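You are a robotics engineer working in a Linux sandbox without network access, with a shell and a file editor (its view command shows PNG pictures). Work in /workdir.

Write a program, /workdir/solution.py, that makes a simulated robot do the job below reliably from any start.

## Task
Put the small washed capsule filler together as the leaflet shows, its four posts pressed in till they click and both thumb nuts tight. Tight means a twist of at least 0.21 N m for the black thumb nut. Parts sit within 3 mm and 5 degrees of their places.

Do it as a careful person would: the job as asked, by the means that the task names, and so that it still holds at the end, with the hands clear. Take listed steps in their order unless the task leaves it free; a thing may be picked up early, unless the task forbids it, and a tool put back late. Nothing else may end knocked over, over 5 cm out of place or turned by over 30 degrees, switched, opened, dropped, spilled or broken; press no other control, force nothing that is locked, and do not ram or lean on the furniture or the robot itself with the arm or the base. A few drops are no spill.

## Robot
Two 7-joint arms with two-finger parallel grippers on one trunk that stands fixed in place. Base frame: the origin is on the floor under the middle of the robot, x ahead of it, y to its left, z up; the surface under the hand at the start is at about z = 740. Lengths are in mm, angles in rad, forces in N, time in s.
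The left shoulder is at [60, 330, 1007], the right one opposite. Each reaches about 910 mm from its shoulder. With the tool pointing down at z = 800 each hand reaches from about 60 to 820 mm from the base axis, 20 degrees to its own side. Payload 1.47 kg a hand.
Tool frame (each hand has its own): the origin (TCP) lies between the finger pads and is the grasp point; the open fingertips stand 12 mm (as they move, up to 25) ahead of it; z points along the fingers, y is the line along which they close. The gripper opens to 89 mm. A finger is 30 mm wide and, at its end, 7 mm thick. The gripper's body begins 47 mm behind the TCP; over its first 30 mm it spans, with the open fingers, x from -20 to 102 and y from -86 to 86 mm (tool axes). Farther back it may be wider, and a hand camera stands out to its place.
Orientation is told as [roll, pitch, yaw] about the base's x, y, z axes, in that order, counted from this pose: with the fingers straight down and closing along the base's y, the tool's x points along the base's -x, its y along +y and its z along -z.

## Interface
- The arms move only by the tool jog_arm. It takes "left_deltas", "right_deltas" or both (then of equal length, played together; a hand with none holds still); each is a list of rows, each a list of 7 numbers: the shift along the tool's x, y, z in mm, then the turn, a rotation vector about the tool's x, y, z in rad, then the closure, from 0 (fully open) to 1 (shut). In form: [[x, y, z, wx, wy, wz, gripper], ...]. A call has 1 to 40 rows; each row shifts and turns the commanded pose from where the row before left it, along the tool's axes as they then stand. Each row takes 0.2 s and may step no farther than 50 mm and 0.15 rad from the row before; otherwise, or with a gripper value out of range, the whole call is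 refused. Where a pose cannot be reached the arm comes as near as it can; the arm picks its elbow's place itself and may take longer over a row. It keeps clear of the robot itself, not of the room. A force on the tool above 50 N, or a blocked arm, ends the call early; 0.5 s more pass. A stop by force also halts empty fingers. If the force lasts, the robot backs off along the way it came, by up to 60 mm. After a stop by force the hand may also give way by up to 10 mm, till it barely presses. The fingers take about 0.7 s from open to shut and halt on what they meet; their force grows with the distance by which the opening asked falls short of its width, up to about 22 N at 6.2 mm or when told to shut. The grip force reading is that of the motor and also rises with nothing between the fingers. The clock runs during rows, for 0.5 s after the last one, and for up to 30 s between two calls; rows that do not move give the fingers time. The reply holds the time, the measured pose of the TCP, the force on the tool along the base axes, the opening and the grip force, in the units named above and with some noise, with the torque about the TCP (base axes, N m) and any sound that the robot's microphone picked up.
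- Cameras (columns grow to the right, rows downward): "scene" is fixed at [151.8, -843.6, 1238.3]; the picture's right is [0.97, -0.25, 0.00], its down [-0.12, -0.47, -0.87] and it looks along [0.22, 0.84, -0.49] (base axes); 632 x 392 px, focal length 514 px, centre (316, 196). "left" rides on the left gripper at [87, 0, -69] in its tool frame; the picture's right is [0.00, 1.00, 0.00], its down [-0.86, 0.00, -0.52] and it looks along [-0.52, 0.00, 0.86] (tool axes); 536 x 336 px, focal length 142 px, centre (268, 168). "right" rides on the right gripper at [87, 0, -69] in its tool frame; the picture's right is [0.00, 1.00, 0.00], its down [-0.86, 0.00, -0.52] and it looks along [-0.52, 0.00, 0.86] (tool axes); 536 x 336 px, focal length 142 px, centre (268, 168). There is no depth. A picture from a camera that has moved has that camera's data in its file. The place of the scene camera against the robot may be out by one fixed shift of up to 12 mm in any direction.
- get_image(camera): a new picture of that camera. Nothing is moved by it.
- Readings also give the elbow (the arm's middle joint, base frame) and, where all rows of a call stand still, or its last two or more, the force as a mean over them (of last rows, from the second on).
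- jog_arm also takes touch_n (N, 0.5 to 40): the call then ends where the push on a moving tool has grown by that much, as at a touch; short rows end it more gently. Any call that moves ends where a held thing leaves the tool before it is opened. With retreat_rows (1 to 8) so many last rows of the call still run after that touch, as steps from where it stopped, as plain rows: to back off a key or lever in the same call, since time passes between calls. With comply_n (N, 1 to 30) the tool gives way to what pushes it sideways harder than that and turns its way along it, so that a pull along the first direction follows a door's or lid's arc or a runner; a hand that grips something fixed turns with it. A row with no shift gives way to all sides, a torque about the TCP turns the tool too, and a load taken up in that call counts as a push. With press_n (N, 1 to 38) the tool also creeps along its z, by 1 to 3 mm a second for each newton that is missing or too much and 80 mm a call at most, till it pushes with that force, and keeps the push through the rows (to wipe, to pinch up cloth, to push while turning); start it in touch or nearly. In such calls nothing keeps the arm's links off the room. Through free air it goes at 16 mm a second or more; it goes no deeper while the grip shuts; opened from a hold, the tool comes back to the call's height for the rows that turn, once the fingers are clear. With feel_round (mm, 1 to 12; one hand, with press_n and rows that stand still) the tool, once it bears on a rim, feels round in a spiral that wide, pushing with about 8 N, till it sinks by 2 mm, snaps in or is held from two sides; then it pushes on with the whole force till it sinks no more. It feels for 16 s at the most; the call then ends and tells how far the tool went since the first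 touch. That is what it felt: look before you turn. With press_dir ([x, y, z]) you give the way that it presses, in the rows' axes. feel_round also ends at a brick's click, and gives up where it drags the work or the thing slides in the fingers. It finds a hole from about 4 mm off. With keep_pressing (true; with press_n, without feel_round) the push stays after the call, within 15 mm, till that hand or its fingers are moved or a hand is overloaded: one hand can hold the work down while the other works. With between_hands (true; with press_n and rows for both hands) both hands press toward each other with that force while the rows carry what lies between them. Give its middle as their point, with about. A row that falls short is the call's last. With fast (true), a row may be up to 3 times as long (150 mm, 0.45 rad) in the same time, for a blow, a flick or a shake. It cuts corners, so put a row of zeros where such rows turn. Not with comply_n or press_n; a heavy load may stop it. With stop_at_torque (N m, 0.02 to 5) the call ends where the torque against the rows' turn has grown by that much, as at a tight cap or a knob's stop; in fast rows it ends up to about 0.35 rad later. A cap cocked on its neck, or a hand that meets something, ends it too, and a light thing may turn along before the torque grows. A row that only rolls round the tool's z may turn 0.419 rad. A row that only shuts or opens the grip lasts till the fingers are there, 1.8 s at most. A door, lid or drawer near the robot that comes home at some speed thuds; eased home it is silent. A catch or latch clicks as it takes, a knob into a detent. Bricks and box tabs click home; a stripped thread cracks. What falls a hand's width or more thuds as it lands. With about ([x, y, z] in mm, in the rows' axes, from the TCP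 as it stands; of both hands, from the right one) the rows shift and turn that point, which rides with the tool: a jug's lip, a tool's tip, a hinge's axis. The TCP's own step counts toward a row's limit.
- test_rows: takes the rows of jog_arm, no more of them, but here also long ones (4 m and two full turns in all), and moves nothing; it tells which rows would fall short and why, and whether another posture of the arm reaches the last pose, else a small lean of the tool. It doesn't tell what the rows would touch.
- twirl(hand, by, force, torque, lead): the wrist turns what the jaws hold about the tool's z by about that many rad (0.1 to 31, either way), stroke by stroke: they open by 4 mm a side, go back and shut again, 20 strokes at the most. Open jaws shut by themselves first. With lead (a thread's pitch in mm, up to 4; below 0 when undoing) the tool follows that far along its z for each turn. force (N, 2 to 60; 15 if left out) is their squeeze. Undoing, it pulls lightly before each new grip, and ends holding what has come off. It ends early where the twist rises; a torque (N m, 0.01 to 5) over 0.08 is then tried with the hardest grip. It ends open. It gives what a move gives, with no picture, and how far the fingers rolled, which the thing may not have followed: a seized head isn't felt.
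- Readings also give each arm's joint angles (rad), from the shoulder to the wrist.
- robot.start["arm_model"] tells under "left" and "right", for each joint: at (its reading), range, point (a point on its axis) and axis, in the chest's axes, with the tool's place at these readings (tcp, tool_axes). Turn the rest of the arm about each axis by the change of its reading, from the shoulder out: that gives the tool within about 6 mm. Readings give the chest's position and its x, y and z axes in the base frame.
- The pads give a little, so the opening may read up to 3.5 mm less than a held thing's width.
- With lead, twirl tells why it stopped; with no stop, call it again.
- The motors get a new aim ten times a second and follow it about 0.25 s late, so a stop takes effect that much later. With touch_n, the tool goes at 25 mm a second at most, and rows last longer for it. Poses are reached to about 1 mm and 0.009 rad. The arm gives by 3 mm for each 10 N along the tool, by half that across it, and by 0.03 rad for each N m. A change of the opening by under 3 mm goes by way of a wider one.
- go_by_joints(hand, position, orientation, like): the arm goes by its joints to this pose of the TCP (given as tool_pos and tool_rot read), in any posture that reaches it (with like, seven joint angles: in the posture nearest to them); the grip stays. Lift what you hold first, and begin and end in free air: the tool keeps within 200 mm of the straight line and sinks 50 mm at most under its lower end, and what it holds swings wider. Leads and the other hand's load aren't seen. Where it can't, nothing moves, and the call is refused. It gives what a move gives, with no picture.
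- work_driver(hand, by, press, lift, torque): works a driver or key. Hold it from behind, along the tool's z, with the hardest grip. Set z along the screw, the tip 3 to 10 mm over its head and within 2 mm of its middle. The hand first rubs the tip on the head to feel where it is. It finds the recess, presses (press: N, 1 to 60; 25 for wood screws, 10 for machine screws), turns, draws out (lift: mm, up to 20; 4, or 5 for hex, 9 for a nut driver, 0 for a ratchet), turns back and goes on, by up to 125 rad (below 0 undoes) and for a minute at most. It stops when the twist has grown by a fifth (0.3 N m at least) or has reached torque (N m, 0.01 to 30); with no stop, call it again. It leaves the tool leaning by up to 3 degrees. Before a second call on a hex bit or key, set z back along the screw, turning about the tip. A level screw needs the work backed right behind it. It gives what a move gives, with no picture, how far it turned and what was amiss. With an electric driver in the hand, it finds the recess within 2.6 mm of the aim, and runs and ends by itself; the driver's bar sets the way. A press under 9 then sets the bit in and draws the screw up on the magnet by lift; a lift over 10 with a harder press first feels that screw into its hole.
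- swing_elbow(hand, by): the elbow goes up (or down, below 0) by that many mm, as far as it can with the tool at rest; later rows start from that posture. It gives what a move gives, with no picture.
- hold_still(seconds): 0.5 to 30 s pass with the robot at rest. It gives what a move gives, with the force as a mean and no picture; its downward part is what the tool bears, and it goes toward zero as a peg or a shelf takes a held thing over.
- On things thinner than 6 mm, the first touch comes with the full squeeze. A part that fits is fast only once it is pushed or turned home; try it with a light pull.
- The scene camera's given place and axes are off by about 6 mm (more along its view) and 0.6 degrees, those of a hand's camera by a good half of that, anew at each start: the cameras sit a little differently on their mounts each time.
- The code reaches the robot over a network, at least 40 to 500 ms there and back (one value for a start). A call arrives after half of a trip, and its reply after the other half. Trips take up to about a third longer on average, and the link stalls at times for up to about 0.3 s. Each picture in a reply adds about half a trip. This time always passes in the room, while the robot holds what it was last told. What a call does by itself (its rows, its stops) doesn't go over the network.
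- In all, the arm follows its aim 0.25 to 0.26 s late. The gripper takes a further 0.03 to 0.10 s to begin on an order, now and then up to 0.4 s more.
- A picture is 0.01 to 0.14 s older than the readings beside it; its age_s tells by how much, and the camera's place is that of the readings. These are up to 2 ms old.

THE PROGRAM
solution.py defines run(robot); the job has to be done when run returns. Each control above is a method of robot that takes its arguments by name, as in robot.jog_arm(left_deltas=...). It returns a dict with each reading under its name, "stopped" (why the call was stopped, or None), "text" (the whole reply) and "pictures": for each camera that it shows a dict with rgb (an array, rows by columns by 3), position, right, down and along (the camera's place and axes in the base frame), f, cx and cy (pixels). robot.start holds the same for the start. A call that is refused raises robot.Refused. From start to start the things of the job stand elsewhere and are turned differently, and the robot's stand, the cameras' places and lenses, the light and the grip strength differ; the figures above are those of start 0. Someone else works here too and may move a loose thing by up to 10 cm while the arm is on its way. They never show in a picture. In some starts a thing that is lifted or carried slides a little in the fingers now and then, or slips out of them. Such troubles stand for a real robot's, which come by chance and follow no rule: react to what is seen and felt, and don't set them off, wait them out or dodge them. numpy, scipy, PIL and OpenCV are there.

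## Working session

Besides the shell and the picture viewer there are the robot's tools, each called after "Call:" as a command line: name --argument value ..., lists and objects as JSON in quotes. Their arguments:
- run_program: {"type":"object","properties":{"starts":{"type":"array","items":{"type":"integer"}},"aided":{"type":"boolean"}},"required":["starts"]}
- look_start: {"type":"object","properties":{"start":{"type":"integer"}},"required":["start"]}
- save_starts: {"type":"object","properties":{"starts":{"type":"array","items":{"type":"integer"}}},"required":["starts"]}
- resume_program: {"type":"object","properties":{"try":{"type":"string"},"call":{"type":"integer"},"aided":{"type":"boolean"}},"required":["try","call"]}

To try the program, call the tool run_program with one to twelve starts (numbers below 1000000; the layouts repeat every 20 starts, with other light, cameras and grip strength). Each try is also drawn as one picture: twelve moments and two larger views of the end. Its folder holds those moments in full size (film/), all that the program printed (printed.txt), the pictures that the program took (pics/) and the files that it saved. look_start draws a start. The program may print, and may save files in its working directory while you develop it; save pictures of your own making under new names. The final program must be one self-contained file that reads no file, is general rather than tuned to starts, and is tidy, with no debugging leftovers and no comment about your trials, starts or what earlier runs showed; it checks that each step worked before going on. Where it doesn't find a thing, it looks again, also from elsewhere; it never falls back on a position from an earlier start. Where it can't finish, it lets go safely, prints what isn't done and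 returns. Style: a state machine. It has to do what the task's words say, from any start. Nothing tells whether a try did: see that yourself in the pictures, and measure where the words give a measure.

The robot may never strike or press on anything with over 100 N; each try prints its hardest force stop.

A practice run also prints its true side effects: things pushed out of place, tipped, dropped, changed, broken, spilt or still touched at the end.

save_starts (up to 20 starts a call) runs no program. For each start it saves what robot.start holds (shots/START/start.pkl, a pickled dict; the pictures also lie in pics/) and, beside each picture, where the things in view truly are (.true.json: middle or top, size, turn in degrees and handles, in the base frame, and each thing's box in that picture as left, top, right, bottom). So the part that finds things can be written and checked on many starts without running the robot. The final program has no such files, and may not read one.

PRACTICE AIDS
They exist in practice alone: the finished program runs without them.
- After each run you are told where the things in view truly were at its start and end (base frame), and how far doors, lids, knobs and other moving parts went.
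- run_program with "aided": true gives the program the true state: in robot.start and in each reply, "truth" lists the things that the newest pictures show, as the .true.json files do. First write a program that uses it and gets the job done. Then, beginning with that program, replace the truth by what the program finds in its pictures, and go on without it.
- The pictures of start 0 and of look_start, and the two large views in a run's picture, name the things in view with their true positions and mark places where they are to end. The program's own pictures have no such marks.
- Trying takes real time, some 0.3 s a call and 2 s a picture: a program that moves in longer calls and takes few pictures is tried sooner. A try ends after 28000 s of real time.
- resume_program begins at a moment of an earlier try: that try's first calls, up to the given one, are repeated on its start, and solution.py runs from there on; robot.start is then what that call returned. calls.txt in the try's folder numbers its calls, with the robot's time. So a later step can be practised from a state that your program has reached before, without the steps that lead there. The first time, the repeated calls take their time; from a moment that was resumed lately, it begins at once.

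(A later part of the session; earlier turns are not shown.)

```bash
cd /workdir && cat src/d_vision.py src/e_search.py
```

```text
# ---------------------------------------------------------------- pictures

def ramp(values, low, high):
    return np.clip((values - low) / (high - low), 0, 1)


def blurred(image, sigma):
    return cv2.GaussianBlur(image, (0, 0), sigma)


def sampled(image, pixels, how=cv2.INTER_LINEAR):
    """An image's values at a two-dimensional array of pixel positions; zero outside it."""
    return cv2.remap(image, pixels.astype(np.float32), None, how)


def edge_field(image, sigma):
    """Per pixel, the doubled angle of the colour gradient as a vector: long on thin clear edges, short on shading."""
    gx, gy = (cv2.Sobel(image, -1, *order) / 8 for order in ((1, 0), (0, 1)))
    xx, xy, yy = dot(gx, gx), dot(gx, gy), dot(gy, gy)
    vectors = np.stack([xx - yy, 2 * xy], -1) / (xx + yy + 10 ** 2)[..., None]
    return 1.4 * (blurred(vectors, sigma) - blurred(vectors, 2 * sigma + 3))


def doubled(normals):
    x, y = normals[..., 0], normals[..., 1]
    return np.stack([x * x - y * y, 2 * x * y], -1)


def camera_pose(picture):
    axes = np.stack([picture["right"], picture["down"], picture["along"]], 1)
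    return frame(picture["position"], Rotation.from_matrix(axes).as_rotvec())


class View:
    """A picture, the pose of its camera, and the prisms of the hand that stand in its way."""

    def __init__(self, picture, pose, blinds=()):
        self.image = blurred(picture["rgb"].astype(np.float32), 0.6)
        self.focal = picture["f"]
        self.centre = np.array([picture["cx"], picture["cy"]]) - 0.5
        self.pose = pose
        self.blinds = list(blinds)
        self.cache = {}

    @property
    def eye(self):
        return self.pose[:3, 3]

    def without(self, shape):
        """The same view, for looking at the held shape that stands in its way."""
        view = copy.copy(self)
        view.blinds = [(prism, pose) for prism, pose in self.blinds if prism not in shape.prisms + shape.studs]
        return view

    def project(self, points, pose=None):
        pose = self.pose if pose is None else pose
        local = (points - pose[:3, 3]) @ pose[:3, :3]
        return local[..., :2] / np.maximum(local[..., 2:], 1e-3) * self.focal + self.centre

    def project_edges(self, points, ways):
        """The pixels of edge points, and the normals of their edges in the picture."""
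        pixels = self.project(points)
        along = unit(self.project(points + 0.3 * ways) - pixels)
        return pixels, along[..., ::-1] * (1, -1)

    def frames(self, pixels, border=3):
        return ((pixels > border) & (pixels < np.array(self.image.shape[1::-1]) - 1 - border)).all(-1)

    def unblocked(self):
        """Per pixel, 1 where the view is neither cut off by the picture's rim nor by the hand."""
        if "unblocked" not in self.cache:
            mask = np.pad(np.ones(np.array(self.image.shape[:2]) - 2, np.float32), 1)
            for prism, pose in self.blinds:
                corners = np.clip(self.project(placed(pose, prism.grid(1e3)[0])), -5e3, 5e3)
                cv2.fillConvexPoly(mask, cv2.convexHull(corners.astype(np.int32)), 0)
            self.cache["unblocked"] = cv2.erode(mask, np.ones((7, 7)))
        return self.cache["unblocked"]

    def edges(self, sigma):
        if sigma not in self.cache:
            self.cache[sigma] = edge_field(self.image, sigma)
        return self.cache[sigma]

    def likeness(self, colour):
        """Per pixel, from 0 to 1, how much it looks like this material."""
        if colour not in self.cache:
            self.cache[colour] = blurred(self.material(colour).astype(np.float32), 1.0)
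        return self.cache[colour]

    def material(self, colour):
        red, green, blue = np.moveaxis(self.image + 8, -1, 0)
        bright = np.maximum(np.maximum(red, green), blue)
        dull = np.minimum(np.minimum(red, green), blue)
        usual = np.median(bright[:len(bright) // 2 + 30])
        grey = ramp(dull / bright, 0.5, 0.7)
        if colour == "green":
            return ramp(1 - np.maximum(red, blue) / green, 0.05, 0.25)
        if colour == "orange":
            return ramp(1 - blue / red, 0.62, 0.75) * ramp(red / usual, 0.6, 0.9)
        if colour == "blue":
            return ramp(1 - red / blue, 0.45, 0.6) * ramp(1 - green / blue, 0.2, 0.35)
        if colour == "black":
            return ramp(bright / usual, 0.75, 0.5) * grey
        if colour == "cream":
            return ramp(dull / usual, 0.75, 1.0) * grey
        if colour == "none":
            return np.zeros_like(red)
        ground = cv2.medianBlur(np.clip(self.image, 0, 255).astype(np.uint8), 45)
        stands_out = ramp(norm(self.image - ground) / usual, 0.05, 0.25) * grey
        if colour == "steel":
            return 0.5 * stands_out
        glitter = np.sqrt(np.maximum(cv2.cornerMinEigenVal(dull / usual, 5), 0))
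        return (stands_out + 2 * ramp(glitter, 0.008, 0.05) * blurred(grey, 1.0)) / 3

    def edge_near(self, pixels, normals, reach):
        """Along each normal: the way to the nearest clear edge, in pixels, and from 0 to 1 how clear it is."""
        steps = np.arange(-reach - 1, reach + 1.01, 0.25)
        profile = sampled(self.image, pixels[:, None] + steps[:, None] * normals[:, None], cv2.INTER_CUBIC)
        slope, steps = norm(profile[:, 4:] - profile[:, :-4]), steps[2:-2]
        before, here, after = slope[:, :-2], slope[:, 1:-1], slope[:, 2:]
        peaks = np.where((here >= before) & (here >= after), here, 0)
        best = np.argmax(peaks * np.exp(-0.5 * (steps[1:-1] / (0.7 * reach)) ** 2), 1)
        a, b, c, peak = (values[np.arange(len(best)), best] for values in (before, here, after, peaks))
        way = steps[1:-1][best] + 0.125 * np.clip((a - c) / (a - 2 * b + c - 1e-6), -2, 2)
        return way, ramp(peak, 3, 25)


# ---------------------------------------------------------------- fitting shapes to pictures

def nudged(pose, shape, steps, axes):
    """A pose shifted and turned about the shape's middle by six numbers each, given along these axes."""
    pivot = moved_to(axes, placed(pose, shape.middle))
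    return pivot @ frame(steps[..., :3], steps[..., 3:]) @ inv(pivot) @ pose


@dataclass
class Sight:
    """What one view can see of a shape, in the shape's frame."""
    view: View
    points: np.ndarray
    ways: np.ndarray
    bulk: np.ndarray
    halo: np.ndarray


def sights_of(shape, pose, views, others):
    """For each view that sees the shape at about this pose, the edges and the material that nothing hides."""
    sights = []
    for view in views:
        eye = placed(inv(pose), view.eye)
        points, ways = shape.contour(eye)
        room = others + view.blinds
        at, inner = placed(pose, points), placed(pose, shape.bulk)
        seen = view.frames(view.project(at)) & ~Solids(room + shape.at(pose)).hide(view.eye, at)
        covers = [(prism, pose) for prism in shape.covers]
        bare = view.frames(view.project(inner)) & ~Solids(room + covers).hide(view.eye, inner)
        halo = shape.surround(eye)
        free = ~Solids(view.blinds).hide(view.eye, placed(pose, halo))
        if seen.sum() >= 8 and bare.any() and free.any():
            sights.append(Sight(view, points[seen], ways[seen], shape.bulk[bare], halo[free]))
    return sights


def agreement(shape, poses, sights, sigma, most=90):
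    """How well the pictures bear out each pose: by the edges' directions, and by the material's look."""
    edges, looks, weights = [], [], []
    for sight in sights:
        some = np.linspace(0, len(sight.points) - 1, min(most, len(sight.points))).astype(int)
        pixels, normals = sight.view.project_edges(placed(poses, sight.points[some]), turned(poses, sight.ways[some]))
        edges.append(dot(sampled(sight.view.edges(sigma), pixels), doubled(normals)).mean(1))
        inside, beside = (sampled(sight.view.likeness(shape.colour), sight.view.project(placed(poses, cloud))).mean(1)
                          for cloud in (sight.bulk, sight.halo))
        looks.append(inside - beside)
        weights.append(len(sight.points) / norm(sight.view.eye - poses[0, :3, 3]))
    return np.average(edges, 0, weights), np.average(looks, 0, weights)


def home_in(shape, pose, views, others, spread, axes=np.eye(4), crowd=500):
    """The pose within about this spread that the pictures bear out best, by a shrinking random search."""
    rng = np.random.default_rng(0)
    spread = np.asarray(spread, float)
    mean, cov = np.zeros(6), np.diag(spread ** 2)
    for round_, sigma in enumerate((2.5, 2.5, 2.5, 1.4, 1.4, 1.4, 0.7, 0.7, 0.7)):
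        if round_ % 3 == 0:
            sights = sights_of(shape, nudged(pose, shape, mean, axes), views, others)
            if not sights:
                return pose
        steps = rng.multivariate_normal(mean, cov, crowd * (4 if round_ == 0 else 1), check_valid="ignore")
        edges, looks = agreement(shape, nudged(pose, shape, steps, axes), sights, sigma)
        merit = edges + looks - 0.003 * ((steps / spread) ** 2).sum(1)
        best = steps[np.argsort(-merit)[:crowd // 20]]
        mean, cov = best[:len(best) // 2].mean(0), 1.3 * np.cov(best.T) + 0.05 * cov
    return nudged(pose, shape, mean, axes)


def measure_edges(sight, pose, reach):
    """Where the picture shows each of the sight's edge points: pixel, normal and weight."""
    pixels, normals = sight.view.project_edges(placed(pose, sight.points), turned(pose, sight.ways))
    way, clear = sight.view.edge_near(pixels, normals, reach)
    return pixels + way[:, None] * normals, normals, clear


def sharpen(shape, pose, views, others, spread, axes=np.eye(4)):
    """The pose that lays the shape's edges on those of the pictures to a fraction of a pixel."""
    steps = np.zeros(6)
    for reach in (2.5, 1.5, 1.5):
        now = nudged(pose, shape, steps, axes)
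        sights = sights_of(shape, now, views, others)
        found = [measure_edges(sight, now, reach) for sight in sights]

        def misfit(trial):
            there = nudged(pose, shape, trial, axes)
            errors = [weight * dot(sight.view.project(placed(there, sight.points)) - pixels, normals)
                      for sight, (pixels, normals, weight) in zip(sights, found)]
            return np.concatenate([softened(error) for error in errors] + [trial / spread])

        steps = least_squares(misfit, steps, x_scale=spread, max_nfev=12).x
    return nudged(pose, shape, steps, axes)


def softened(errors):
    """Pixel errors rescaled so that least squares minds the large ones little."""
    return np.sign(errors) * np.sqrt(np.log1p((errors / 0.5) ** 2))


def evidence(shape, pose, views, others):
    """How well the edges and the material's look bear a pose out; both zero where nothing sees it."""
    sights = sights_of(shape, pose, views, others)
    if not sights:
        return 0.0, 0.0
    edges, looks = agreement(shape, pose[None], sights, 0.7, most=1000)
    return edges[0], looks[0]


def fit_mount(shape, pose, views, tools, mount):
    """The camera's pose on the tool with which all views of a level shape at a known height agree, and its pose."""
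    seen = []
    for view in views:
        rough = home_in(shape, pose, [view], [], (8, 8, 6, 0.02, 0.02, 0.03), crowd=1500)
        fine = sharpen(shape, rough, [view], [], np.array((3, 3, 3, 0.02, 0.02, 0.02)))
        seen += [(sight, tools[views.index(view)], measure_edges(sight, fine, 1.5))
                 for sight in sights_of(shape, fine, [view], [])]

    def unpack(trial):
        return mount @ frame(trial[:3], trial[3:6]), nudged(pose, shape, trial[6:], np.eye(4))

    def errors(trial):
        camera, there = unpack(trial)
        return np.concatenate([weight * dot(sight.view.project(placed(there, sight.points), tool @ camera) - pixels,
                                            normals) for sight, tool, (pixels, normals, weight) in seen])

    scale = np.array([8, 8, 8, 0.02, 0.02, 0.02, 30, 30, 0.02, 0.002, 0.002, 0.1])
    steps = least_squares(lambda trial: np.append(errors(trial), trial / scale), np.zeros(12), x_scale=scale,
                          loss="soft_l1").x
    steps = least_squares(lambda trial: np.append(softened(errors(trial)), trial / scale), steps, x_scale=scale).x
    return unpack(steps)


# ---------------------------------------------------------------- searching the table

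class PlanView:
    """Several views laid over one another on a level plane, where only what lies in that plane stays sharp."""

    def __init__(self, views, centre, half, cell, z, colour):
        axes = [middle + np.arange(-reach, reach, cell) for middle, reach in zip(centre, half)]
        self.points = np.stack(np.meshgrid(*axes, [z], indexing="ij"), -1)[:, :, 0]
        self.cell = cell
        total, weights = 0.0, 1e-12
        for view in views:
            pixels = view.project(self.points)
            weight = sampled(view.unblocked(), pixels) * (view.eye[2] - z) / norm(self.points - view.eye) ** 4
            edges = edge_field(sampled(view.image, pixels), 0.7)
            layers = np.dstack([edges, sampled(view.likeness(colour), pixels)])
            total, weights = total + layers * weight[..., None], weights + weight
        self.layers = (total / weights[..., None]).astype(np.float32)

    def match(self, points, ways, bulk, halo):
        """For each cell, the agreement of these edges, this material and its surround when laid around it."""
        reach = int(np.abs(np.vstack([points, bulk, halo])[:, :2]).max() / self.cell) + 2
        pattern = np.zeros((2 * reach + 1, 2 * reach + 1, 3), np.float32)
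        for where, layers, values in ((points, slice(0, 2), doubled(ways[:, :2] * (1, -1)) / len(points)),
                                      (bulk, slice(2, 3), 1 / len(bulk)), (halo, slice(2, 3), -1 / len(halo))):
            rows, columns = (np.round(where[:, :2] / self.cell).astype(int) + reach).T
            np.add.at(pattern[..., layers], (rows, columns), values)
        return sum(cv2.filter2D(self.layers[..., k], -1, pattern[..., k], borderType=cv2.BORDER_CONSTANT)
                   for k in range(3))


def at_rest(shape, rest):
    """The shape in this attitude, its middle over the origin and its lowest point at height zero."""
    middle = placed(rest, shape.middle)
    return shift(-middle[0], -middle[1], -placed(rest, shape.skin)[:, 2].min()) @ rest


def seen_from_above(shape, pose):
    """The height of most edges that show from above; and those edges, the material and its surround."""
    eye = np.array([0, 0, 1e4])
    points, ways = shape.contour(placed(inv(pose), eye))
    halo = placed(pose, shape.surround(placed(inv(pose), eye)))
    points, ways = placed(pose, points), turned(pose, ways)
    seen = ~Solids(shape.at(pose)).hide(eye, points) & (np.abs(ways[:, 2]) < 0.5)
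    level = np.median(points[seen, 2])
    seen &= np.abs(points[:, 2] - level) < max(5, 0.7 * level * (tilt(pose) > 1))
    return level, (points[seen], unit(ways[seen] * (1, 1, 0)), placed(pose, shape.bulk), halo)


def likely_poses(shape, rest, views, centre, half, floors, cell=2.0):
    """The poses in this attitude, on floors of these heights, at which the views look like the shape; best first."""
    pose = at_rest(shape, rest)
    level, pattern = seen_from_above(shape, pose)
    yaws = np.linspace(0, 2 * PI, 2 * int(np.clip(shape.size / cell, 8, 48)), endpoint=False)
    if shape.turns > 2 and tilt(rest) == 0:
        yaws = yaws[:1]
    elif shape.turns == 2 or shape.reversible:
        yaws = yaws[:len(yaws) // 2]
    found = []
    for floor in floors:
        plan = PlanView(views, centre, half, cell, floor + level, shape.colour)
        merits = np.array([plan.match(*(turned(about_z(yaw), some) for some in pattern)) for yaw in yaws])
        merit, best = merits.max(0), merits.argmax(0)
        peaks = (merit == ndimage.maximum_filter(merit, int(14 / cell))) & (merit > 0.15)
        found += zip(merit[peaks], plan.points[peaks] - level * UP, yaws[best[peaks]])
    return (frame(at, yaw * UP) @ pose for _, at, yaw in sorted(found, key=lambda entry: -entry[0]))
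```

```bash
cd /workdir && cat src/f_bench.py src/g_arm.py
```

```text
# ---------------------------------------------------------------- what is known of the bench

@dataclass(eq=False)
class Thing:
    """A thing at its pose; merit tells how well the pictures bore that pose out."""
    shape: Shape
    pose: np.ndarray
    merit: float = 0.0
    racked: bool = False

    @property
    def middle(self):
        return placed(self.pose, self.shape.middle)

    @property
    def prisms(self):
        return self.shape.at(self.pose)


def merit_of(thing):
    return thing.merit


# How far a pose may be off, in x, y, z and in the turns about them.
RACK_PLAY = np.array([1.5, 1.5, 0.7, 0.004, 0.004, 0.02])
LEVEL = np.array([3, 3, 0.7, 0.004, 0.004, 0.2])
LEANING = np.array([4, 4, 4, 0.2, 0.2, 0.08])
TOPPLED = np.array([4, 4, 4, 0.5, 0.5, 0.3])


def appraised(shape, pose, views, others):
    return Thing(shape, pose, sum(evidence(shape, pose, views, others)))


def examine(shape, pose, views, others, spread, axes=np.eye(4)):
    """The thing as the views show it, near this pose."""
    views = sorted(views, key=lambda view: norm(view.eye - pose[:3, 3]))[:5]
    rough = max((appraised(shape, trial, views, others)
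                 for trial in (pose, home_in(shape, pose, views, others, spread, axes))), key=merit_of)
    for _ in range(2):
        rough = max([rough] + [appraised(shape, rough.pose @ step, views, others) for step in shape.repeats],
                    key=merit_of)
    if shape is SPRING and tilt(rough.pose) > 0.3:
        return rough
    pose = sharpen(shape, rough.pose, views, others, np.minimum(spread, (2, 2, 2, 0.1, 0.1, 0.1)), axes)
    fine = appraised(shape, pose, views, others)
    return fine if fine.merit > rough.merit - 0.05 else rough


def squared_up(thing):
    """A round thing's pose, spun about its axis so that its x is horizontal-ahead or, when it lies, uppermost."""
    if thing.shape.turns <= 2:
        return thing.pose
    wanted = (UP if 0.3 < tilt(thing.pose) < PI - 0.3 else np.array([1.0, 0, 0])) @ thing.pose[:3, :3]
    return thing.pose @ about_z(np.arctan2(wanted[1], wanted[0]))


class Room:
    """What a hand has to keep clear of: as solids, and as a skyline that is widened all round."""
    CELL, HALF = 4.0, 700.0

    def __init__(self, things, table):
        self.solids = Solids([item for thing in things for item in thing.prisms] + [(TABLE, table)])
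        self.corner = table[:2, 3] - self.HALF
        points = np.vstack([placed(thing.pose, thing.shape.skin) for thing in things])
        tops = np.full((int(2 * self.HALF / self.CELL),) * 2, table[2, 3] + BOARD_TOP + SPRING.height, np.float32)
        np.maximum.at(tops, self.cells(points), points[:, 2])
        self.tops = cv2.dilate(tops, cv2.getStructuringElement(cv2.MORPH_ELLIPSE, (9, 9)))

    def cells(self, points):
        cells = np.clip((points[..., :2] - self.corner) / self.CELL, 0, 2 * self.HALF / self.CELL - 1).astype(int)
        return cells[..., 0], cells[..., 1]

    def overlap(self, points):
        """How far each point lies under the skyline."""
        return self.tops[self.cells(points)] - points[..., 2]

    def over(self, pose, cloud, margin):
        """The pose, raised if need be so that these points of it are this far over the skyline."""
        return raised(pose, max(0, self.overlap(placed(pose, cloud)).max() + margin))

    def clearance(self, points):
        """The least gap between the points and the solids; heights are known better, and count fourfold."""
        return self.solids.gaps(points[self.overlap(points) > -8], steep=4).min(initial=8.0)


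class Bench:
    """The table with the drying board, the leaflet and all parts whose places are known."""

    def __init__(self, board_pose):
        self.board = Thing(BOARD, board_pose)
        self.leaflet = Thing(LEAFLET, board_pose @ PROPPED)
        self.parts = [Thing(shape, board_pose @ pose) for shape, pose in RACKED]

    @property
    def board_top(self):
        return self.board.pose[2, 3] + BOARD_TOP

    @property
    def ground(self):
        return [self.board.pose[2, 3], self.board_top]

    def prisms(self, *without):
        things = [thing for thing in [self.board, self.leaflet] + self.parts if thing not in without]
        return [item for thing in things for item in thing.prisms] + [(TABLE, self.board.pose)]

    def room(self, *without):
        things = [thing for thing in [self.board, self.leaflet] + self.parts if thing not in without]
        return Room(things, self.board.pose)

    def floors(self, centre, half):
        """The heights of the broad level surfaces around a spot."""
        axes = [np.linspace(middle - reach, middle + reach, 25) for middle, reach in zip(centre, half)]
        spots = np.stack(np.meshgrid(*axes, [0]), -1).reshape(-1, 3)
        levels, counts = np.unique(np.round(Solids(self.prisms(self.leaflet)).heights(spots)), return_counts=True)
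        floors = []
        for level in levels[np.argsort(-counts)][:np.sum(counts >= 6)]:
            if all(abs(level - floor) > 3 for floor in floors):
                floors.append(level)
        return floors

    def of_shape(self, shape):
        return [part for part in self.parts if part.shape is shape]

    def take_stock(self, views):
        """Fits the board and the leaflet, and notes which parts are in their racks."""
        pose = home_in(KIT, self.board.pose, views, [], (5, 5, 0.01, 0.001, 0.001, 0.02))
        pose = sharpen(KIT, pose, views, [], RACK_PLAY * (1, 1, 0.02, 0.1, 0.1, 1))
        self.board.pose = level_at(pose, self.board.pose[2, 3])
        self.parts = [Thing(shape, self.board.pose @ pose, racked=True) for shape, pose in RACKED]
        others = self.prisms(self.leaflet)
        pose = home_in(LEAFLET, self.leaflet.pose, views, others, (30, 35, 0.5, 0.003, 0.003, 0.14), crowd=1200)
        self.leaflet.pose = sharpen(LEAFLET, pose, views, others, np.array((5, 5, 0.5, 0.003, 0.01, 0.03)))
        for part in list(self.parts):
            if not self.in_its_rack(part, views):
                self.parts.remove(part)

    def in_its_rack(self, part, views):
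        seen = examine(part.shape, part.pose, views, self.prisms(part), RACK_PLAY)
        part.merit = seen.merit
        return seen.merit > 0.8 * part.shape.faint and norm(seen.middle - part.middle) < 3

    def rested(self, shape, pose):
        """The pose made level and set on the highest thing under it."""
        pose = moved_to(upright(pose), placed(pose, shape.middle) - shape.middle)
        under = Solids(self.prisms(self.leaflet)).near(pose[:3, 3], shape.size + 30)
        return level_at(pose, under.heights(placed(pose, shape.bulk)).max())

    def unsunk(self, thing):
        """The thing, raised out of the board or the table if its fit has put it a little too low."""
        points = placed(thing.pose, thing.shape.skin)
        under = Solids((prism, self.board.pose) for prism in (BOARD.prisms[0], TABLE))
        depths = under.heights(points) - points[:, 2]
        return replace(thing, pose=raised(thing.pose, depths[depths < 2.5].max(initial=0)))

    def confirm(self, part, views):
        """Fits a part afresh to close views, in whichever way it lies; strikes it off if they do not show it.

        Bright steel and the thin card hardly show in their racks: there the fingers have to tell."""
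        shape = part.shape
        if part.racked and (self.in_its_rack(part, views) or shape.faint <= 0.5):
            return True
        self.parts.remove(part)
        others, part.racked = self.prisms(), False
        if not views:
            return False
        fits = [examine(shape, part.pose, views, others, LEVEL if shape.turns > 2 else LEANING)]
        if shape.turns > 2:
            fits += self.search(shape, views, part.middle, (20, 20), self.floors(part.middle, (12, 12)), 1)
            toppled = examine(shape, max(fits, key=merit_of).pose, views, others, TOPPLED)
            if shape is NUT and self.could_lie(shape, toppled.pose):
                fits.append(replace(toppled, merit=toppled.merit - 0.08))
        else:
            level = examine(shape, self.rested(shape, fits[0].pose), views, others, LEVEL)
            fits.append(replace(level, merit=level.merit + 0.04))
        best = max(fits, key=merit_of)
        if best.merit < shape.faint:
            return False
        part.pose, part.merit = self.unsunk(best).pose, best.merit
        self.parts.append(part)
        return True

    def could_lie(self, shape, pose):
        """Whether something bears the shape at this pose, and nothing else is in its place or on top of it."""
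        thing = Thing(shape, pose)
        near = Solids(self.prisms()).near(thing.middle, shape.size + 5)
        outside = placed(pose, shape.skin)
        borne = Solids(self.prisms(self.leaflet)).near(thing.middle, shape.size + 5).gaps(outside).min(initial=9) < 4
        buried = near.heights([thing.middle])[0] > outside[:, 2].max() + 4
        sunk = np.mean(near.gaps(placed(pose, shape.bulk)).min(0, initial=0) < -1) > (0.06 if shape.size < 30 else 0.2)
        taken = any(norm(part.middle - thing.middle) < 0.6 * min(shape.size, part.shape.size) + 3
                    for part in self.parts)
        return borne and not (buried or sunk or taken)

    def search(self, shape, views, centre, half, floors, count):
        """Up to so many things that look like the shape and are not known yet, the likeliest first."""
        found, others = [], self.prisms()
        for rest in shape.rests:
            poses = (pose for pose in likely_poses(shape, rest, views, centre, half, floors)
                     if self.could_lie(shape, pose))
            for pose in itertools.islice(poses, 2 * count + 2):
                found.append(examine(shape, pose, views, others, LEVEL if shape.size < 30 else LEANING))
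        distinct = []
        for thing in sorted(found, key=merit_of, reverse=True):
            if self.could_lie(shape, thing.pose) and all(norm(thing.middle - d.middle) > shape.size for d in distinct):
                distinct.append(self.unsunk(thing))
        return distinct[:count]


# ---------------------------------------------------------------- the arms

class Mishap(Exception):
    """Something went otherwise than planned; the job goes on from a fresh look."""


class Dropped(Mishap):
    """The held part has left the fingers."""


class Arm:
    """One arm with its gripper and its camera.  A held part is its load, posed in the tool's frame."""

    def __init__(self, robot, name):
        self.robot, self.name = robot, name
        self.side = 1 if name == "left" else -1
        self.shoulder = np.array([60.0, 330.0 * self.side, 1007.0])
        self.home = pointing_down((330, 480 * self.side, 1020), 0.9 * self.side)
        self.closure = 0.0
        self.load, self.clicked = None, False
        self.note(robot.start)
        self.mount = inv(self.pose) @ camera_pose(robot.start["pictures"][name])

    def note(self, reply):
        turn = Rotation.from_euler("xyz", reply[f"{self.name}_tool_rot"]).as_rotvec()
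        self.pose = frame(reply[f"{self.name}_tool_pos"], turn) @ DOWN
        self.width = reply[f"{self.name}_grip_width"]
        self.roll = reply[f"{self.name}_joint angles"][6]
        self.stopped = reply["stopped"] or ""
        self.clicked |= "snap" in str(reply.get("heard"))

    @property
    def load_pose(self):
        return self.pose @ self.load.pose

    # -- what the arm can reach

    def outward(self, pose):
        """The horizontal way from the shoulder to the wrist."""
        return (pose[:3, 3] - 230 * pose[:3, 2] - self.shoulder)[:2]

    def bearing(self, pose):
        return np.arctan2(*self.outward(pose)[::-1])

    def winding(self, pose):
        """About how far the last joint stands from its lower stop at a pose."""
        return (self.side * (heading(pose @ DOWN) - self.bearing(pose)) + 0.2) % (2 * PI) - 0.2

    def strain(self, pose):
        """Zero for a pose well within reach, up to about 1 at its limits, infinite beyond them."""
        reach, winding = norm(self.outward(pose)), self.winding(pose)
        if not (215 < reach < 716 and 0.1 < winding < 5.8):
            return np.inf
        return ramp(reach, 650, 716) + ramp(reach, 280, 215) + 0.5 * ramp(abs(winding - 2.95), 2.5, 2.85)

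    def route(self, waypoints, step, turn_step=0.14):
        """Poses in straight lines through the waypoints, turning the way round that the wrist allows."""
        poses = [self.pose]
        winding = self.roll + PI + wrap(self.winding(self.pose) - self.roll - PI)
        for end in waypoints:
            start = poses[-1]
            yaws = [heading(pose @ DOWN) for pose in (start, end)]
            leans = [turn_of(about_z(-yaw) @ pose @ DOWN) for yaw, pose in zip(yaws, (start, end))]
            turn = wrap(yaws[1] - yaws[0])
            winding += self.side * (turn - wrap(self.bearing(end) - self.bearing(start)))
            laps = int(winding < -0.4) - int(winding > 6.3) if abs(turn) > 0.2 else 0
            turn, winding = turn + self.side * 2 * PI * laps, winding + 2 * PI * laps
            count = int(np.ceil(max(distance(start, end) / step, (abs(turn) + norm(leans[1] - leans[0])) / turn_step)))
            for share in np.arange(1, count + 1) / max(count, 1):
                at = start[:3, 3] + share * (end[:3, 3] - start[:3, 3])
                lean = leans[0] + share * (leans[1] - leans[0])
                poses.append(frame(at, (yaws[0] + share * turn) * UP) @ frame(turn=lean) @ DOWN)
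        return np.array(poses)

    def rows(self, poses):
        steps = inv(poses[:-1]) @ poses[1:]
        return [[*map(float, step[:3, 3]), *map(float, turn_of(step)), self.closure] for step in steps]

    def reaches(self, *waypoints):
        try:
            reply = self.robot.test_rows(**{f"{self.name}_deltas": self.rows(self.route(waypoints, 200, 0.7))})
        except self.robot.Refused:
            return False
        return "every row is in reach" in reply

    # -- moving

    def jog(self, rows, **guards):
        """Plays rows, and tells whether they ran to their end."""
        for first in range(0, len(rows), 40):
            self.note(self.robot.jog_arm(**{f"{self.name}_deltas": rows[first:first + 40]}, **guards))
            if self.load and self.width < 3:
                raise Dropped(f"the {self.load.shape.name} left the fingers")
            if self.stopped:
                return False
        return True

    def move(self, *waypoints, step=40):
        if not self.jog(self.rows(self.route(waypoints, step))):
            self.wait()
            raise Mishap(f"the {self.name} arm was stopped: {self.stopped}")

    def probe(self, target, touch, step=2):
        """Moves slowly toward a pose, and tells whether it touched something on the way."""
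        return not self.jog(self.rows(self.route([target], step)), touch_n=touch)

    def wait(self, rows=3, **guards):
        return self.jog([[0, 0, 0, 0, 0, 0, self.closure]] * rows, **guards)

    def press_down(self, force, rows=5, **guards):
        self.wait(rows, press_n=force, press_dir=[float(value) for value in -self.pose[2, :3]], **guards)

    def settle(self, target, point=(0, 0, 0), within=0.5):
        """Nudges the tool until this point of it stands where it would at the target pose."""
        for gain in (1, 0.9, 0.7, 0.7, 0.6, 0.6):
            error, turn = placed(target, point) - placed(self.pose, point), turn_of(inv(self.pose) @ target)
            if norm(error * (1, 1, 0.5)) <= within and norm(turn) < 0.012:
                return
            swung = self.pose @ shift(*point) @ frame(turn=gain * turn * (norm(turn) > 0.006)) @ inv(shift(*point))
            self.move(shift(*gain * error) @ swung, step=5)
        if norm(placed(target, point) - placed(self.pose, point)) > 3:
            raise Mishap(f"the {self.name} arm does not get to its pose")

    def travel(self, target, room, opening=None):
        """Goes up as far as the skyline asks, across, and down to the target."""
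        if opening is not None:
            self.closure = closure_for(opening)
        cloud = np.vstack([self.cloud(self.width), self.cloud(opening or self.width)])[::3]
        poses = self.route([target], 12, 0.1)
        cruise = (poses[:, 2, 3] + room.overlap(placed(poses, cloud)).max(1)).max() + 12
        if (room.overlap(placed(poses, cloud)) < -12).all():
            return self.move(target)
        start, end = (raised(pose, max(0, cruise - pose[2, 3])) for pose in (self.pose, target))
        if end[2, 3] - target[2, 3] > 5 and distance(start, end) > 60:
            self.move(start, end)
            return self.move(end, target, step=15)
        return self.move(start, end, target, step=40 if distance(start, end) > 60 else 15)

    def unwind(self):
        """From free air to its home, in the posture that leaves the joints the most room: the elbow straight up."""
        like = [-self.side * self.bearing(self.home), -0.6, 0, 2.4, 0, 1.3, self.winding(self.home) - PI]
        self.note(self.robot.go_by_joints(hand=self.name, position=self.home[:3, 3].tolist(),
                                          orientation=[0, 0, float(heading(self.home @ DOWN))],
                                          like=[float(angle) for angle in like]))

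    def cloud(self, opening):
        """Points all over the gripper and its load, in the tool's frame."""
        load = [np.repeat(placed(self.load.pose, self.load.shape.skin), 3, 0)] if self.load else []
        return np.vstack([gripper_skin(round(opening))] + load)

    # -- turning a nut

    def roll_by(self, angle, lead=0.0, **guards):
        """Rolls about the fingers, following a thread of this pitch; tells whether nothing stopped it."""
        count = int(np.ceil(abs(angle) / 0.82))
        rolling = [[0, 0, 0, 0, 0, float(angle / count / 2), self.closure]] * count if count else []
        sinking = [[0, 0, float(lead * angle / (2 * PI)), 0, 0, 0, self.closure]] if lead else []
        return self.jog(rolling + sinking + rolling, **guards)

    def spin(self, angle, opening):
        """Runs the nut between the fingers down by this angle, stroke by stroke; tells how far that sinks it."""
        axis, done = self.pose[:3, 3].copy(), 0.0
        while done < angle - 0.3:
            self.roll_by(self.side * self.roll - 2.5)
            sunk = axis - THREAD_PITCH * done / (2 * PI) * UP
            self.settle(pointing_down(sunk, heading(self.pose @ DOWN)), (0, 0, 20), within=0.6)
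            self.shut()
            before = self.roll
            free = self.roll_by(min(5.0, angle - done), THREAD_PITCH, stop_at_torque=0.12)
            done += abs(self.roll - before)
            self.open_to(opening)
            if not free:
                break
        return THREAD_PITCH * done / (2 * PI)

    def tighten(self, torque):
        """Turns the nut between the fingers until it resists with this torque; tells how far that was."""
        rolled = 0.0
        for _ in range(3):
            reply = self.robot.twirl(hand=self.name, by=12, torque=torque, lead=THREAD_PITCH)
            self.note(reply)
            self.closure = closure_for(self.width)
            rolled += float(reply.get("fingers rolled") or 0)
            if "torque asked for" in self.stopped:
                return rolled
        raise Mishap("a thumb nut does not get tight")

    # -- the fingers and the camera

    def open_to(self, width):
        self.load, self.closure = None, closure_for(width)
        self.wait(2)

    def shut(self):
        self.closure = 1.0
        self.wait(2)

    def view(self, picture):
        blinds = [(prism, self.pose) for prism in finger_prisms(self.width) + PALM]
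        return View(picture, self.pose @ self.mount, blinds + (self.load.shape.at(self.load_pose) if self.load else []))

    def look(self):
        return self.view(self.robot.get_image(camera=self.name)["pictures"][self.name])

    def viewpoint(self, eye, attitude, room):
        """The tool's pose in this attitude with the camera at this place, or as much higher as the skyline asks."""
        return room.over(moved_to(attitude, eye - turned(attitude, self.mount[:3, 3])), self.cloud(self.width), 16)


def closure_for(width):
    return float(np.clip(1 - width / OPEN, 0, 1))
```

```bash
cd /workdir && cat src/h_plan.py && cat dev_tail.py
```

```text
# ---------------------------------------------------------------- the leaflet's steps, and ways to hold the parts

@dataclass(eq=False)
class Place:
    """Where a part is put, in the base's frame.

    entry: the height of the part's underside at which it first meets what guides it.
    drop:  how far above the place it may be let go, to slide the rest of the way.
    touch: the force that counts as a touch.
    slack: how far above the place the pictures may put it when it is there.
    """
    shape: Shape
    pose: np.ndarray
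    entry: float
    drop: float = 3.0
    touch: float = 6.0
    slack: float = 3.0
    part: Thing = None


POST_TOP = BASE_TOP - TENON + POST.height
SPRING_SEAT = BASE_TOP + 5
DECK = SPRING_SEAT + SPRING.height + LONG_PLATE.height
NUT_SEAT = DECK + WASHER.height
NUT_START = STUD_TOP - 7
CAPPED = DECK + MIDDLE_PLATE.height + CAPPING_PLATE.height
TIGHT = 0.3


def leaflet_steps():
    def centred(shape, z):
        return [Place(shape, shift(0, 0, z), POST_TOP, drop=12, slack=2.2)]

    return [[Place(POST, shift(x, y, BASE_TOP - TENON), BASE_TOP, drop=7, touch=5) for x, y in POST_SPOTS],
            centred(EJECTOR, BASE_TOP),
            [Place(SPRING, shift(x, y, SPRING_SEAT), POST_TOP, drop=45, touch=4, slack=9) for x, y in POST_SPOTS],
            centred(LONG_PLATE, DECK - LONG_PLATE.height),
            [Place(WASHER, shift(x, y, DECK), STUD_TOP, drop=10, touch=3, slack=5) for x, y in STUD_SPOTS],
            [Place(NUT, shift(x, y, NUT_START), STUD_TOP, drop=3.5, touch=3, slack=4) for x, y in STUD_SPOTS],
            centred(MIDDLE_PLATE, DECK),
            centred(CAPPING_PLATE, DECK + MIDDLE_PLATE.height),
            centred(GUARD_FRAME, CAPPED),
            [Place(CARD, shift(-47, 0, BASE_TOP), 27.5, touch=3)],
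            [Place(TAMPER, shift(0, 0, CAPPED - 8), CAPPED + GUARD_FRAME.height, touch=4)]]


@dataclass(eq=False)
class Hold:
    """A way to grip a part: the tool's pose in the part's frame, the width between the pads, and a reluctance."""
    grip: np.ndarray
    width: float
    cost: float


def hold(width, tips, cost=0.0, lean=0.0, yaw=0.0):
    """The hold that has the middle of the fingertips at this point of the part."""
    return Hold(shift(*tips) @ about_z(yaw) @ about_y(lean) @ DOWN @ shift(0, 0, -tip_depth(width)), width, cost)


def standing_holds(radius, high, highest):
    """Holds on an upright round part; those higher up, off the middle or leaning are for tight corners."""
    holds = [hold(2 * radius, (0, 0, 2)), hold(2 * radius, (0, 0, 5), 0.3)]
    for z, cost in ((high, 1.0), (highest, 2.0)):
        holds += [hold(2 * radius, (aside, 0, z), cost + abs(aside) / 12) for aside in (0, -6, 6, -11, 11)]
    return holds + [hold(2 * radius, (0, 0, high), 1.8, lean) for lean in (-0.35, 0.35)]


def lying_holds(radius, slanted, crosswise):
    """Holds on a round part that lies, at these spots along it.

    At 45 degrees, by the fingers' corners, it can be set upright; from straight above it can only be moved."""
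    corner, bottom = 15 * np.sqrt(0.5), 1.3 - min(radius, 9)
    holds = [hold(2 * radius, (bottom + corner, 0, z - corner), 1.5 + k / 3, PI / 4) for k, z in enumerate(slanted)]
    holds += [hold(2 * radius, (bottom, 0, z), 3 + k / 2, PI / 2) for k, z in enumerate(crosswise)]
    return holds + [replace(way, grip=way.grip @ about_z(PI)) for way in holds]


# The deeper a part sits between the pads, the farther it can slide there without falling.
PLATE_HOLDS = [hold(58, (0, along, tips), cost + abs(along) / 16, yaw=PI / 2)
               for tips, cost in ((-7, 0), (-3, 1), (1.2, 2), (3, 4)) for along in (0, -14, 14, -28, 28)]
PINCH = hold(16, (0, 0, 0.7), 1.5)
SCREWING = hold(26.8, (0, 0, 4))
HOLDS = {
    POST: [hold(10, (0, 0, 55))] + lying_holds(5, (62, 50, 72), (45, 25, 65)),
    SPRING: standing_holds(7.5, 11, 14.5) + lying_holds(7.5, (10, 13, 7), (10, 16, 21)),
    WASHER: [hold(16, (0, 0, -6)), hold(16, (0, 0, -2), 0.8), PINCH],
    NUT: standing_holds(13.4, 8, 11) + lying_holds(13.4, (8,), (8, 16)),
    CARD: [hold(70, (aside, 0, z), cost) for aside in (-5, 5) for z, cost in ((28, 0), (39, 1))],
    TAMPER: [hold(12, (0, 0, z), cost, lean, PI / 2)
             for z, cost, lean in ((16, 0, 0), (22, 0.6, 0), (26, 1.5, -0.35), (26, 1.5, 0.35))],
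    **dict.fromkeys((EJECTOR, LONG_PLATE, MIDDLE_PLATE, CAPPING_PLATE, GUARD_FRAME), PLATE_HOLDS),
}


@dataclass(eq=False)
class Plan:
    """With which arm and hold a part is taken and where it is let go, and how wide the fingers open for each."""
    arm: Arm
    hold: Hold
    grasp: np.ndarray
    opening: float
    goal: np.ndarray
    release: float

    @property
    def ends(self):
        return np.array([self.grasp, self.goal @ self.hold.grip])

    @property
    def attitudes(self):
        return self.ends[:, :3, :3]


def crowding(room, tool, width, slacks):
    """How tight it is for the fingers, from zero to infinite, with the best of these slacks a side; and the opening."""
    tightest = room.clearance(placed(tool, gripper_skin(width)))
    best = (np.inf, width)
    for slack in slacks if tightest > 1.2 else ():
        gap = min(tightest, slack + 1, room.clearance(placed(tool, gripper_skin(width + 2 * slack))))
        if gap > 1.2:
            best = min(best, (8 / gap - 1, width + 2 * slack))
        if gap >= min(tightest, slack):
            break
    return best


def is_workable(tool, arm):
    return tool[2, 2] < -0.5 and np.isfinite(arm.strain(tool))


class Planner:
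    """Finds ways to bring a part to one of some goals, or to within a drop above it."""

    def __init__(self, shape, goals, drop, room):
        self.shape, self.goals, self.drop, self.room = shape, goals, drop, room
        self.leaves = functools.lru_cache(maxsize=None)(lambda way, arm: list(self.ways_to_leave(way, arm)))

    def ways_to_take(self, part, way, arm):
        """Each feasible grasp with this hold: its cost, the tool's pose and the opening."""
        for symmetry in self.shape.symmetries():
            tool = squared_up(part) @ symmetry @ way.grip
            if abs(tool[2, 1]) < (0.1 if self.shape.turns > 2 else 0.6) and is_workable(tool, arm):
                cost, opening = crowding(self.room, tool, way.width, (7, 4, 2.7))
                if np.isfinite(cost):
                    yield cost + arm.strain(tool) + 0.08 * abs(arm.winding(tool) - arm.winding(arm.pose)), tool, opening

    def release(self, way, goal, height):
        cost, opening = crowding(self.room, raised(goal, height) @ way.grip, way.width, (4, 2.5))
        return cost + 0.01 * height, opening, height

    def ways_to_leave(self, way, arm):
        """Each feasible release with this hold: its cost, the part's pose and the opening."""
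        for goal in self.goals:
            if is_workable(goal @ way.grip, arm):
                cost, release, height = min(self.release(way, goal, share * self.drop) for share in (0, 0.4, 0.8))
                if np.isfinite(cost):
                    yield cost + arm.strain(goal @ way.grip), raised(goal, height), release

    def plans(self, part, arms, shunned=()):
        """Plans that differ from one another, the easiest first.  The first of the arms is preferred."""
        plans = []
        for way, (rank, arm) in itertools.product(sorted(HOLDS[self.shape], key=lambda way: way.cost), enumerate(arms)):
            if len(plans) > 8 and min(cost for cost, _ in plans) < way.cost + 0.4 * rank + 3:
                continue
            for take, grasp, opening in self.ways_to_take(part, way, arm):
                failed = sum(distance(grasp, old) < 8 and dot(grasp[:3, 1], old[:3, 1]) ** 2 > 0.8 for old in shunned)
                for leave, goal, release in self.leaves(way, arm):
                    turning = abs(arm.winding(goal @ way.grip) - arm.winding(grasp))
                    cost = way.cost + take + leave + 0.1 * turning + 0.4 * rank + failed
                    plans.append((cost, Plan(arm, way, grasp, opening, goal, release)))
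        distinct = []
        for _, plan in sorted(plans, key=lambda entry: entry[0]):
            alike = [old for old in distinct if old.arm is plan.arm]
            if len(alike) < 8 and not any(np.allclose(plan.attitudes, old.attitudes, atol=0.4) for old in alike):
                distinct.append(plan)
        return distinct


def free_spots(part, bench):
    """Poses in which the part would rest on the board or the table with ample room, the nearest first."""
    room, shape = bench.room(part), part.shape
    rest = max(shape.rests, key=lambda rest: abs(rest[2, 2]) if abs(part.pose[2, 2]) > 0.7 else -abs(rest[2, 2]))
    spots = placed(bench.board.pose, [(x, y, 0) for x in range(-140, 170, 25) for y in range(-450, 450, 25)])
    margins = 22 * np.array([(0, 0, 0), (1, 0, 0), (-1, 0, 0), (0, 1, 0), (0, -1, 0)])
    for at in spots[np.argsort(norm(spots - part.middle))]:
        near = room.solids.near(at, shape.size + 130)
        for yaw in np.arange(4 if shape.turns <= 2 or tilt(rest) else 1) * PI / 4:
            resting = about_z(yaw) @ at_rest(shape, rest)
            heights = near.heights((placed(resting, shape.bulk)[:, None] + margins).reshape(-1, 3) + at)
            if np.ptp(heights) < 1 and heights[0] < bench.board_top + 1 and norm((at - part.middle)[:2]) > 25:
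                yield shift(at[0], at[1], heights[0]) @ resting


# ================================================================ development only
import pickle as _pk, os as _os, time as _tm, json as _js, io as _io, traceback as _tb, re as _re
np.set_printoptions(suppress=True, linewidth=220, precision=2)
_SH = {s.name: s for s in list(globals().values()) if isinstance(s, Shape)}
_LOG = [None]; _N = [0]; _T = [0.0]; _TRUTH = {}
def _log(*a):
    if _LOG[0]: print(f'[{_N[0]} {_T[0]:.0f}s]', *a, file=_LOG[0], flush=True)
class _P(_pk.Pickler):
    def persistent_id(s, o):
        if isinstance(o, Shape): return ('shape', o.name)
        if isinstance(o, _Rec): return ('robot', '')
        if isinstance(o, type) and o.__module__ == __name__: return ('class', o.__name__)
        return None
class _U(_pk.Unpickler):
    def persistent_load(s, i): return _SH[i[1]] if i[0] == 'shape' else globals()[i[1]] if i[0] == 'class' else s.robot
class _Rec:
    def __init__(s, robot):
        s.r = robot; s.Refused = robot.Refused; s.start = robot.start; s.f = open('rec.pkl', 'wb'); s.keep('start', {}, robot.start)
    def keep(s, name, k, r):
        r = dict(r); r['pictures'] = {c: {**p, 'rgb': cv2.imencode('.png', p['rgb'])[1]} for c, p in (r.get('pictures') or {}).items()}; r.pop('text', None)
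        _pk.dump((name, k, r), s.f); s.f.flush()
    def __getattr__(s, name):
        def call(**k):
            _N[0] += 1
            r = getattr(s.r, name)(**k); s.keep(name, k, r); _T[0] = r.get('time', _T[0]) or _T[0]
            if name == 'get_image':
                t = r.get('truth'); _TRUTH['t'] = t['things'] if isinstance(t, dict) else t
            elif name == 'test_rows':
                if 'every row is in reach' not in r: _log('   test', r.get('text', '')[:160].replace('\n', ' '))
            else:
                h = k.get('hand') or ('left' if 'left_deltas' in k else 'right'); rows = np.array(k.get(h + '_deltas', [[0] * 7]))
                ex = {a: b for a, b in k.items() if not a.endswith('deltas') and a != 'press_dir'}
                xt = {a: str(b)[:90] for a, b in r.items() if b and not a.startswith(('left', 'right', 'chest', 'text', 'pictures', 'time', 'arm_model', 'truth', 'stopped in', 'stops so'))}
                _log('   ', name[:3], h[0], len(rows), ex or '', np.array(r[h + '_tool_pos']), np.array(r[h + '_tool_rot']), 'F', np.array(r[h + '_force']), 'M', r[h + '_moment'][2], 'w', r[h + '_grip_width'], xt or '')
            return r
        return call
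_NAME = {SPRING:'coil spring',NUT:'black thumb nut',TAMPER:'small blue tamper',GUARD_FRAME:'small guard frame',EJECTOR:'ejector plate',POST:'guide post',WASHER:'steel washer',CARD:'white scraper card',MIDDLE_PLATE:'small middle plate',CAPPING_PLATE:'small capping plate',LONG_PLATE:'long hole plate'}
def _err(t):
    c = [x for x in _TRUTH.get('t') or [] if x['name'] == _NAME.get(t.shape)]
    if not c: return ''
    x = min(c, key=lambda x: norm(t.middle - x['centre'])); return f"err{t.middle - x['centre']} true tilt {x['tilt']}" if norm(t.middle - x['centre']) < 25 else ''
def _say(t): return f'{t.shape.name} m{t.merit:.2f} {t.middle} yaw{np.degrees(heading(t.pose)):.1f} tilt{np.degrees(tilt(t.pose)):.1f} {_err(t)}'
def _wrap(cls, name, after):
    f = getattr(cls, name)
    def g(s, *a, **k):
        b = after(s, a, None, None); r = f(s, *a, **k); after(s, a, r, b if b is not None else 0); return r
    setattr(cls, name, g)
def _state(name):
    f = getattr(Job, name)
    def g(s):
        if name in ('choose', 'tighten', 'search', 'pick', 'carry') and _LOG[0]:
            with open(f'job_{_N[0]}.pkl', 'wb') as o: _P(o).dump((s, name))
        _log(name.upper(), s.place.shape.name if s.place else '', f'cpu{_tm.process_time():.0f}')
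        try: return f(s)
        except Mishap as m: _log('MISHAP', m); raise
    setattr(Job, name, g)
for _s in State:
    if _s is not State.END: _state(_s.name.lower())
_wrap(Bench, 'take_stock', lambda s, a, r, b: b is None or _log('  stock', s.board.pose[:3, 3], 'leaflet', s.leaflet.pose[:3, 3], round(heading(s.leaflet.pose), 2), ' '.join(f'{p.shape.name[:3]}{p.merit:.2f}' for p in s.parts)))
_wrap(Bench, 'search', lambda s, a, r, b: b is None or [_log('  cand', _say(t)) for t in r])
_wrap(Bench, 'confirm', lambda s, a, r, b: b is None or _log('  confirm', r, _say(a[0])))
_wrap(Job, 'make_plan', lambda s, a, r, b: b is None or (s.plan is None and not _log('  plan NONE')) or _log('  plan', s.plan.arm.name, 'direct' if s.direct else 'VIA', 'hold', HOLDS[s.part.shape].index(s.plan.hold), 'open', s.plan.opening, s.plan.release, 'wind', np.array([s.plan.arm.winding(p) for p in (s.plan.grasp, s.plan.goal @ s.plan.hold.grip)]), 'goal', s.plan.goal[:3, 3]))
_wrap(Job, 'refit_base', lambda s, a, r, b: s.base.pose if b is None else _log('  base', s.base.pose[:3, 3], round(np.degrees(heading(s.base.pose)), 2), 'moved', round(distance(b, s.base.pose), 1), f'm{_M[0].merit:.2f}'))
_wrap(Job, 'refit_load', lambda s, a, r, b: s.arm.load.pose if b is None else _log('  load shift', placed(s.arm.load.pose, s.arm.load.shape.middle) - placed(b, s.arm.load.shape.middle), np.degrees(turn_of(s.arm.load.pose @ inv(b))), _say(_M[0]), '| before', _err(Thing(s.arm.load.shape, s.arm.pose @ b))))
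_wrap(Job, 'look_at_place', lambda s, a, r, b: b is None or _log('  seen', r is not None, _say(_M[0]), 'off', _M[0].middle - a[0].part.middle))
_M = [None]; _examine = examine
def examine(*a, **k):
    _M[0] = _examine(*a, **k); return _M[0]
def run(robot):
    _LOG[0] = open('log.txt', 'w'); rec = _Rec(robot); job = None; state = State.FIND_BOARD
    if robot.start['time'] > 0:
        path = open('/workdir/resume.txt').read().strip(); u = _U(open(path, 'rb')); u.robot = rec; job, name = u.load(); state = State[name.upper()]
        _N[0] = int(_re.findall(r'job_(\d+)', path)[0])
        for p, q in zip(job.places, [q for st in leaflet_steps() for q in st]): p.pose, p.entry, p.drop, p.touch, p.slack = q.pose, q.entry, q.drop, q.touch, q.slack
        rec.start = {**robot.start, "pictures": {h: dict(position=[0,0,0], right=[1,0,0], down=[0,1,0], along=[0,0,1]) for h in HANDS}}
        rec.start.update({k: v for k, v in _pk.load(open("/workdir/shots/0/start.pkl", "rb")).items() if k not in rec.start})
        for a, b in vars(Job(rec)).items(): vars(job).setdefault(a, b)
        for arm in job.arms:
            for a, b in vars(Arm(rec, arm.name)).items(): vars(arm).setdefault(a, b)
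        if job.plan: job.plan.hold = min(HOLDS[job.place.shape], key=lambda h: np.abs(h.grip - job.plan.hold.grip).sum())
    import builtins; out = []
    globals()['print'] = lambda *a, **k: builtins.print(*a, **k) if 'file' in k else (out.append(a[0]), _log('>>', *a))
    try: (job or Job(rec)).run(state)
    except Exception: _log(_tb.format_exc()); out.append(_tb.format_exc()[-300:])
    builtins.print(f'{sum("in place" in o for o in out)} placed, {_T[0]:.0f}s;', '; '.join(o for o in out if 'in place' not in o)[-500:])
```

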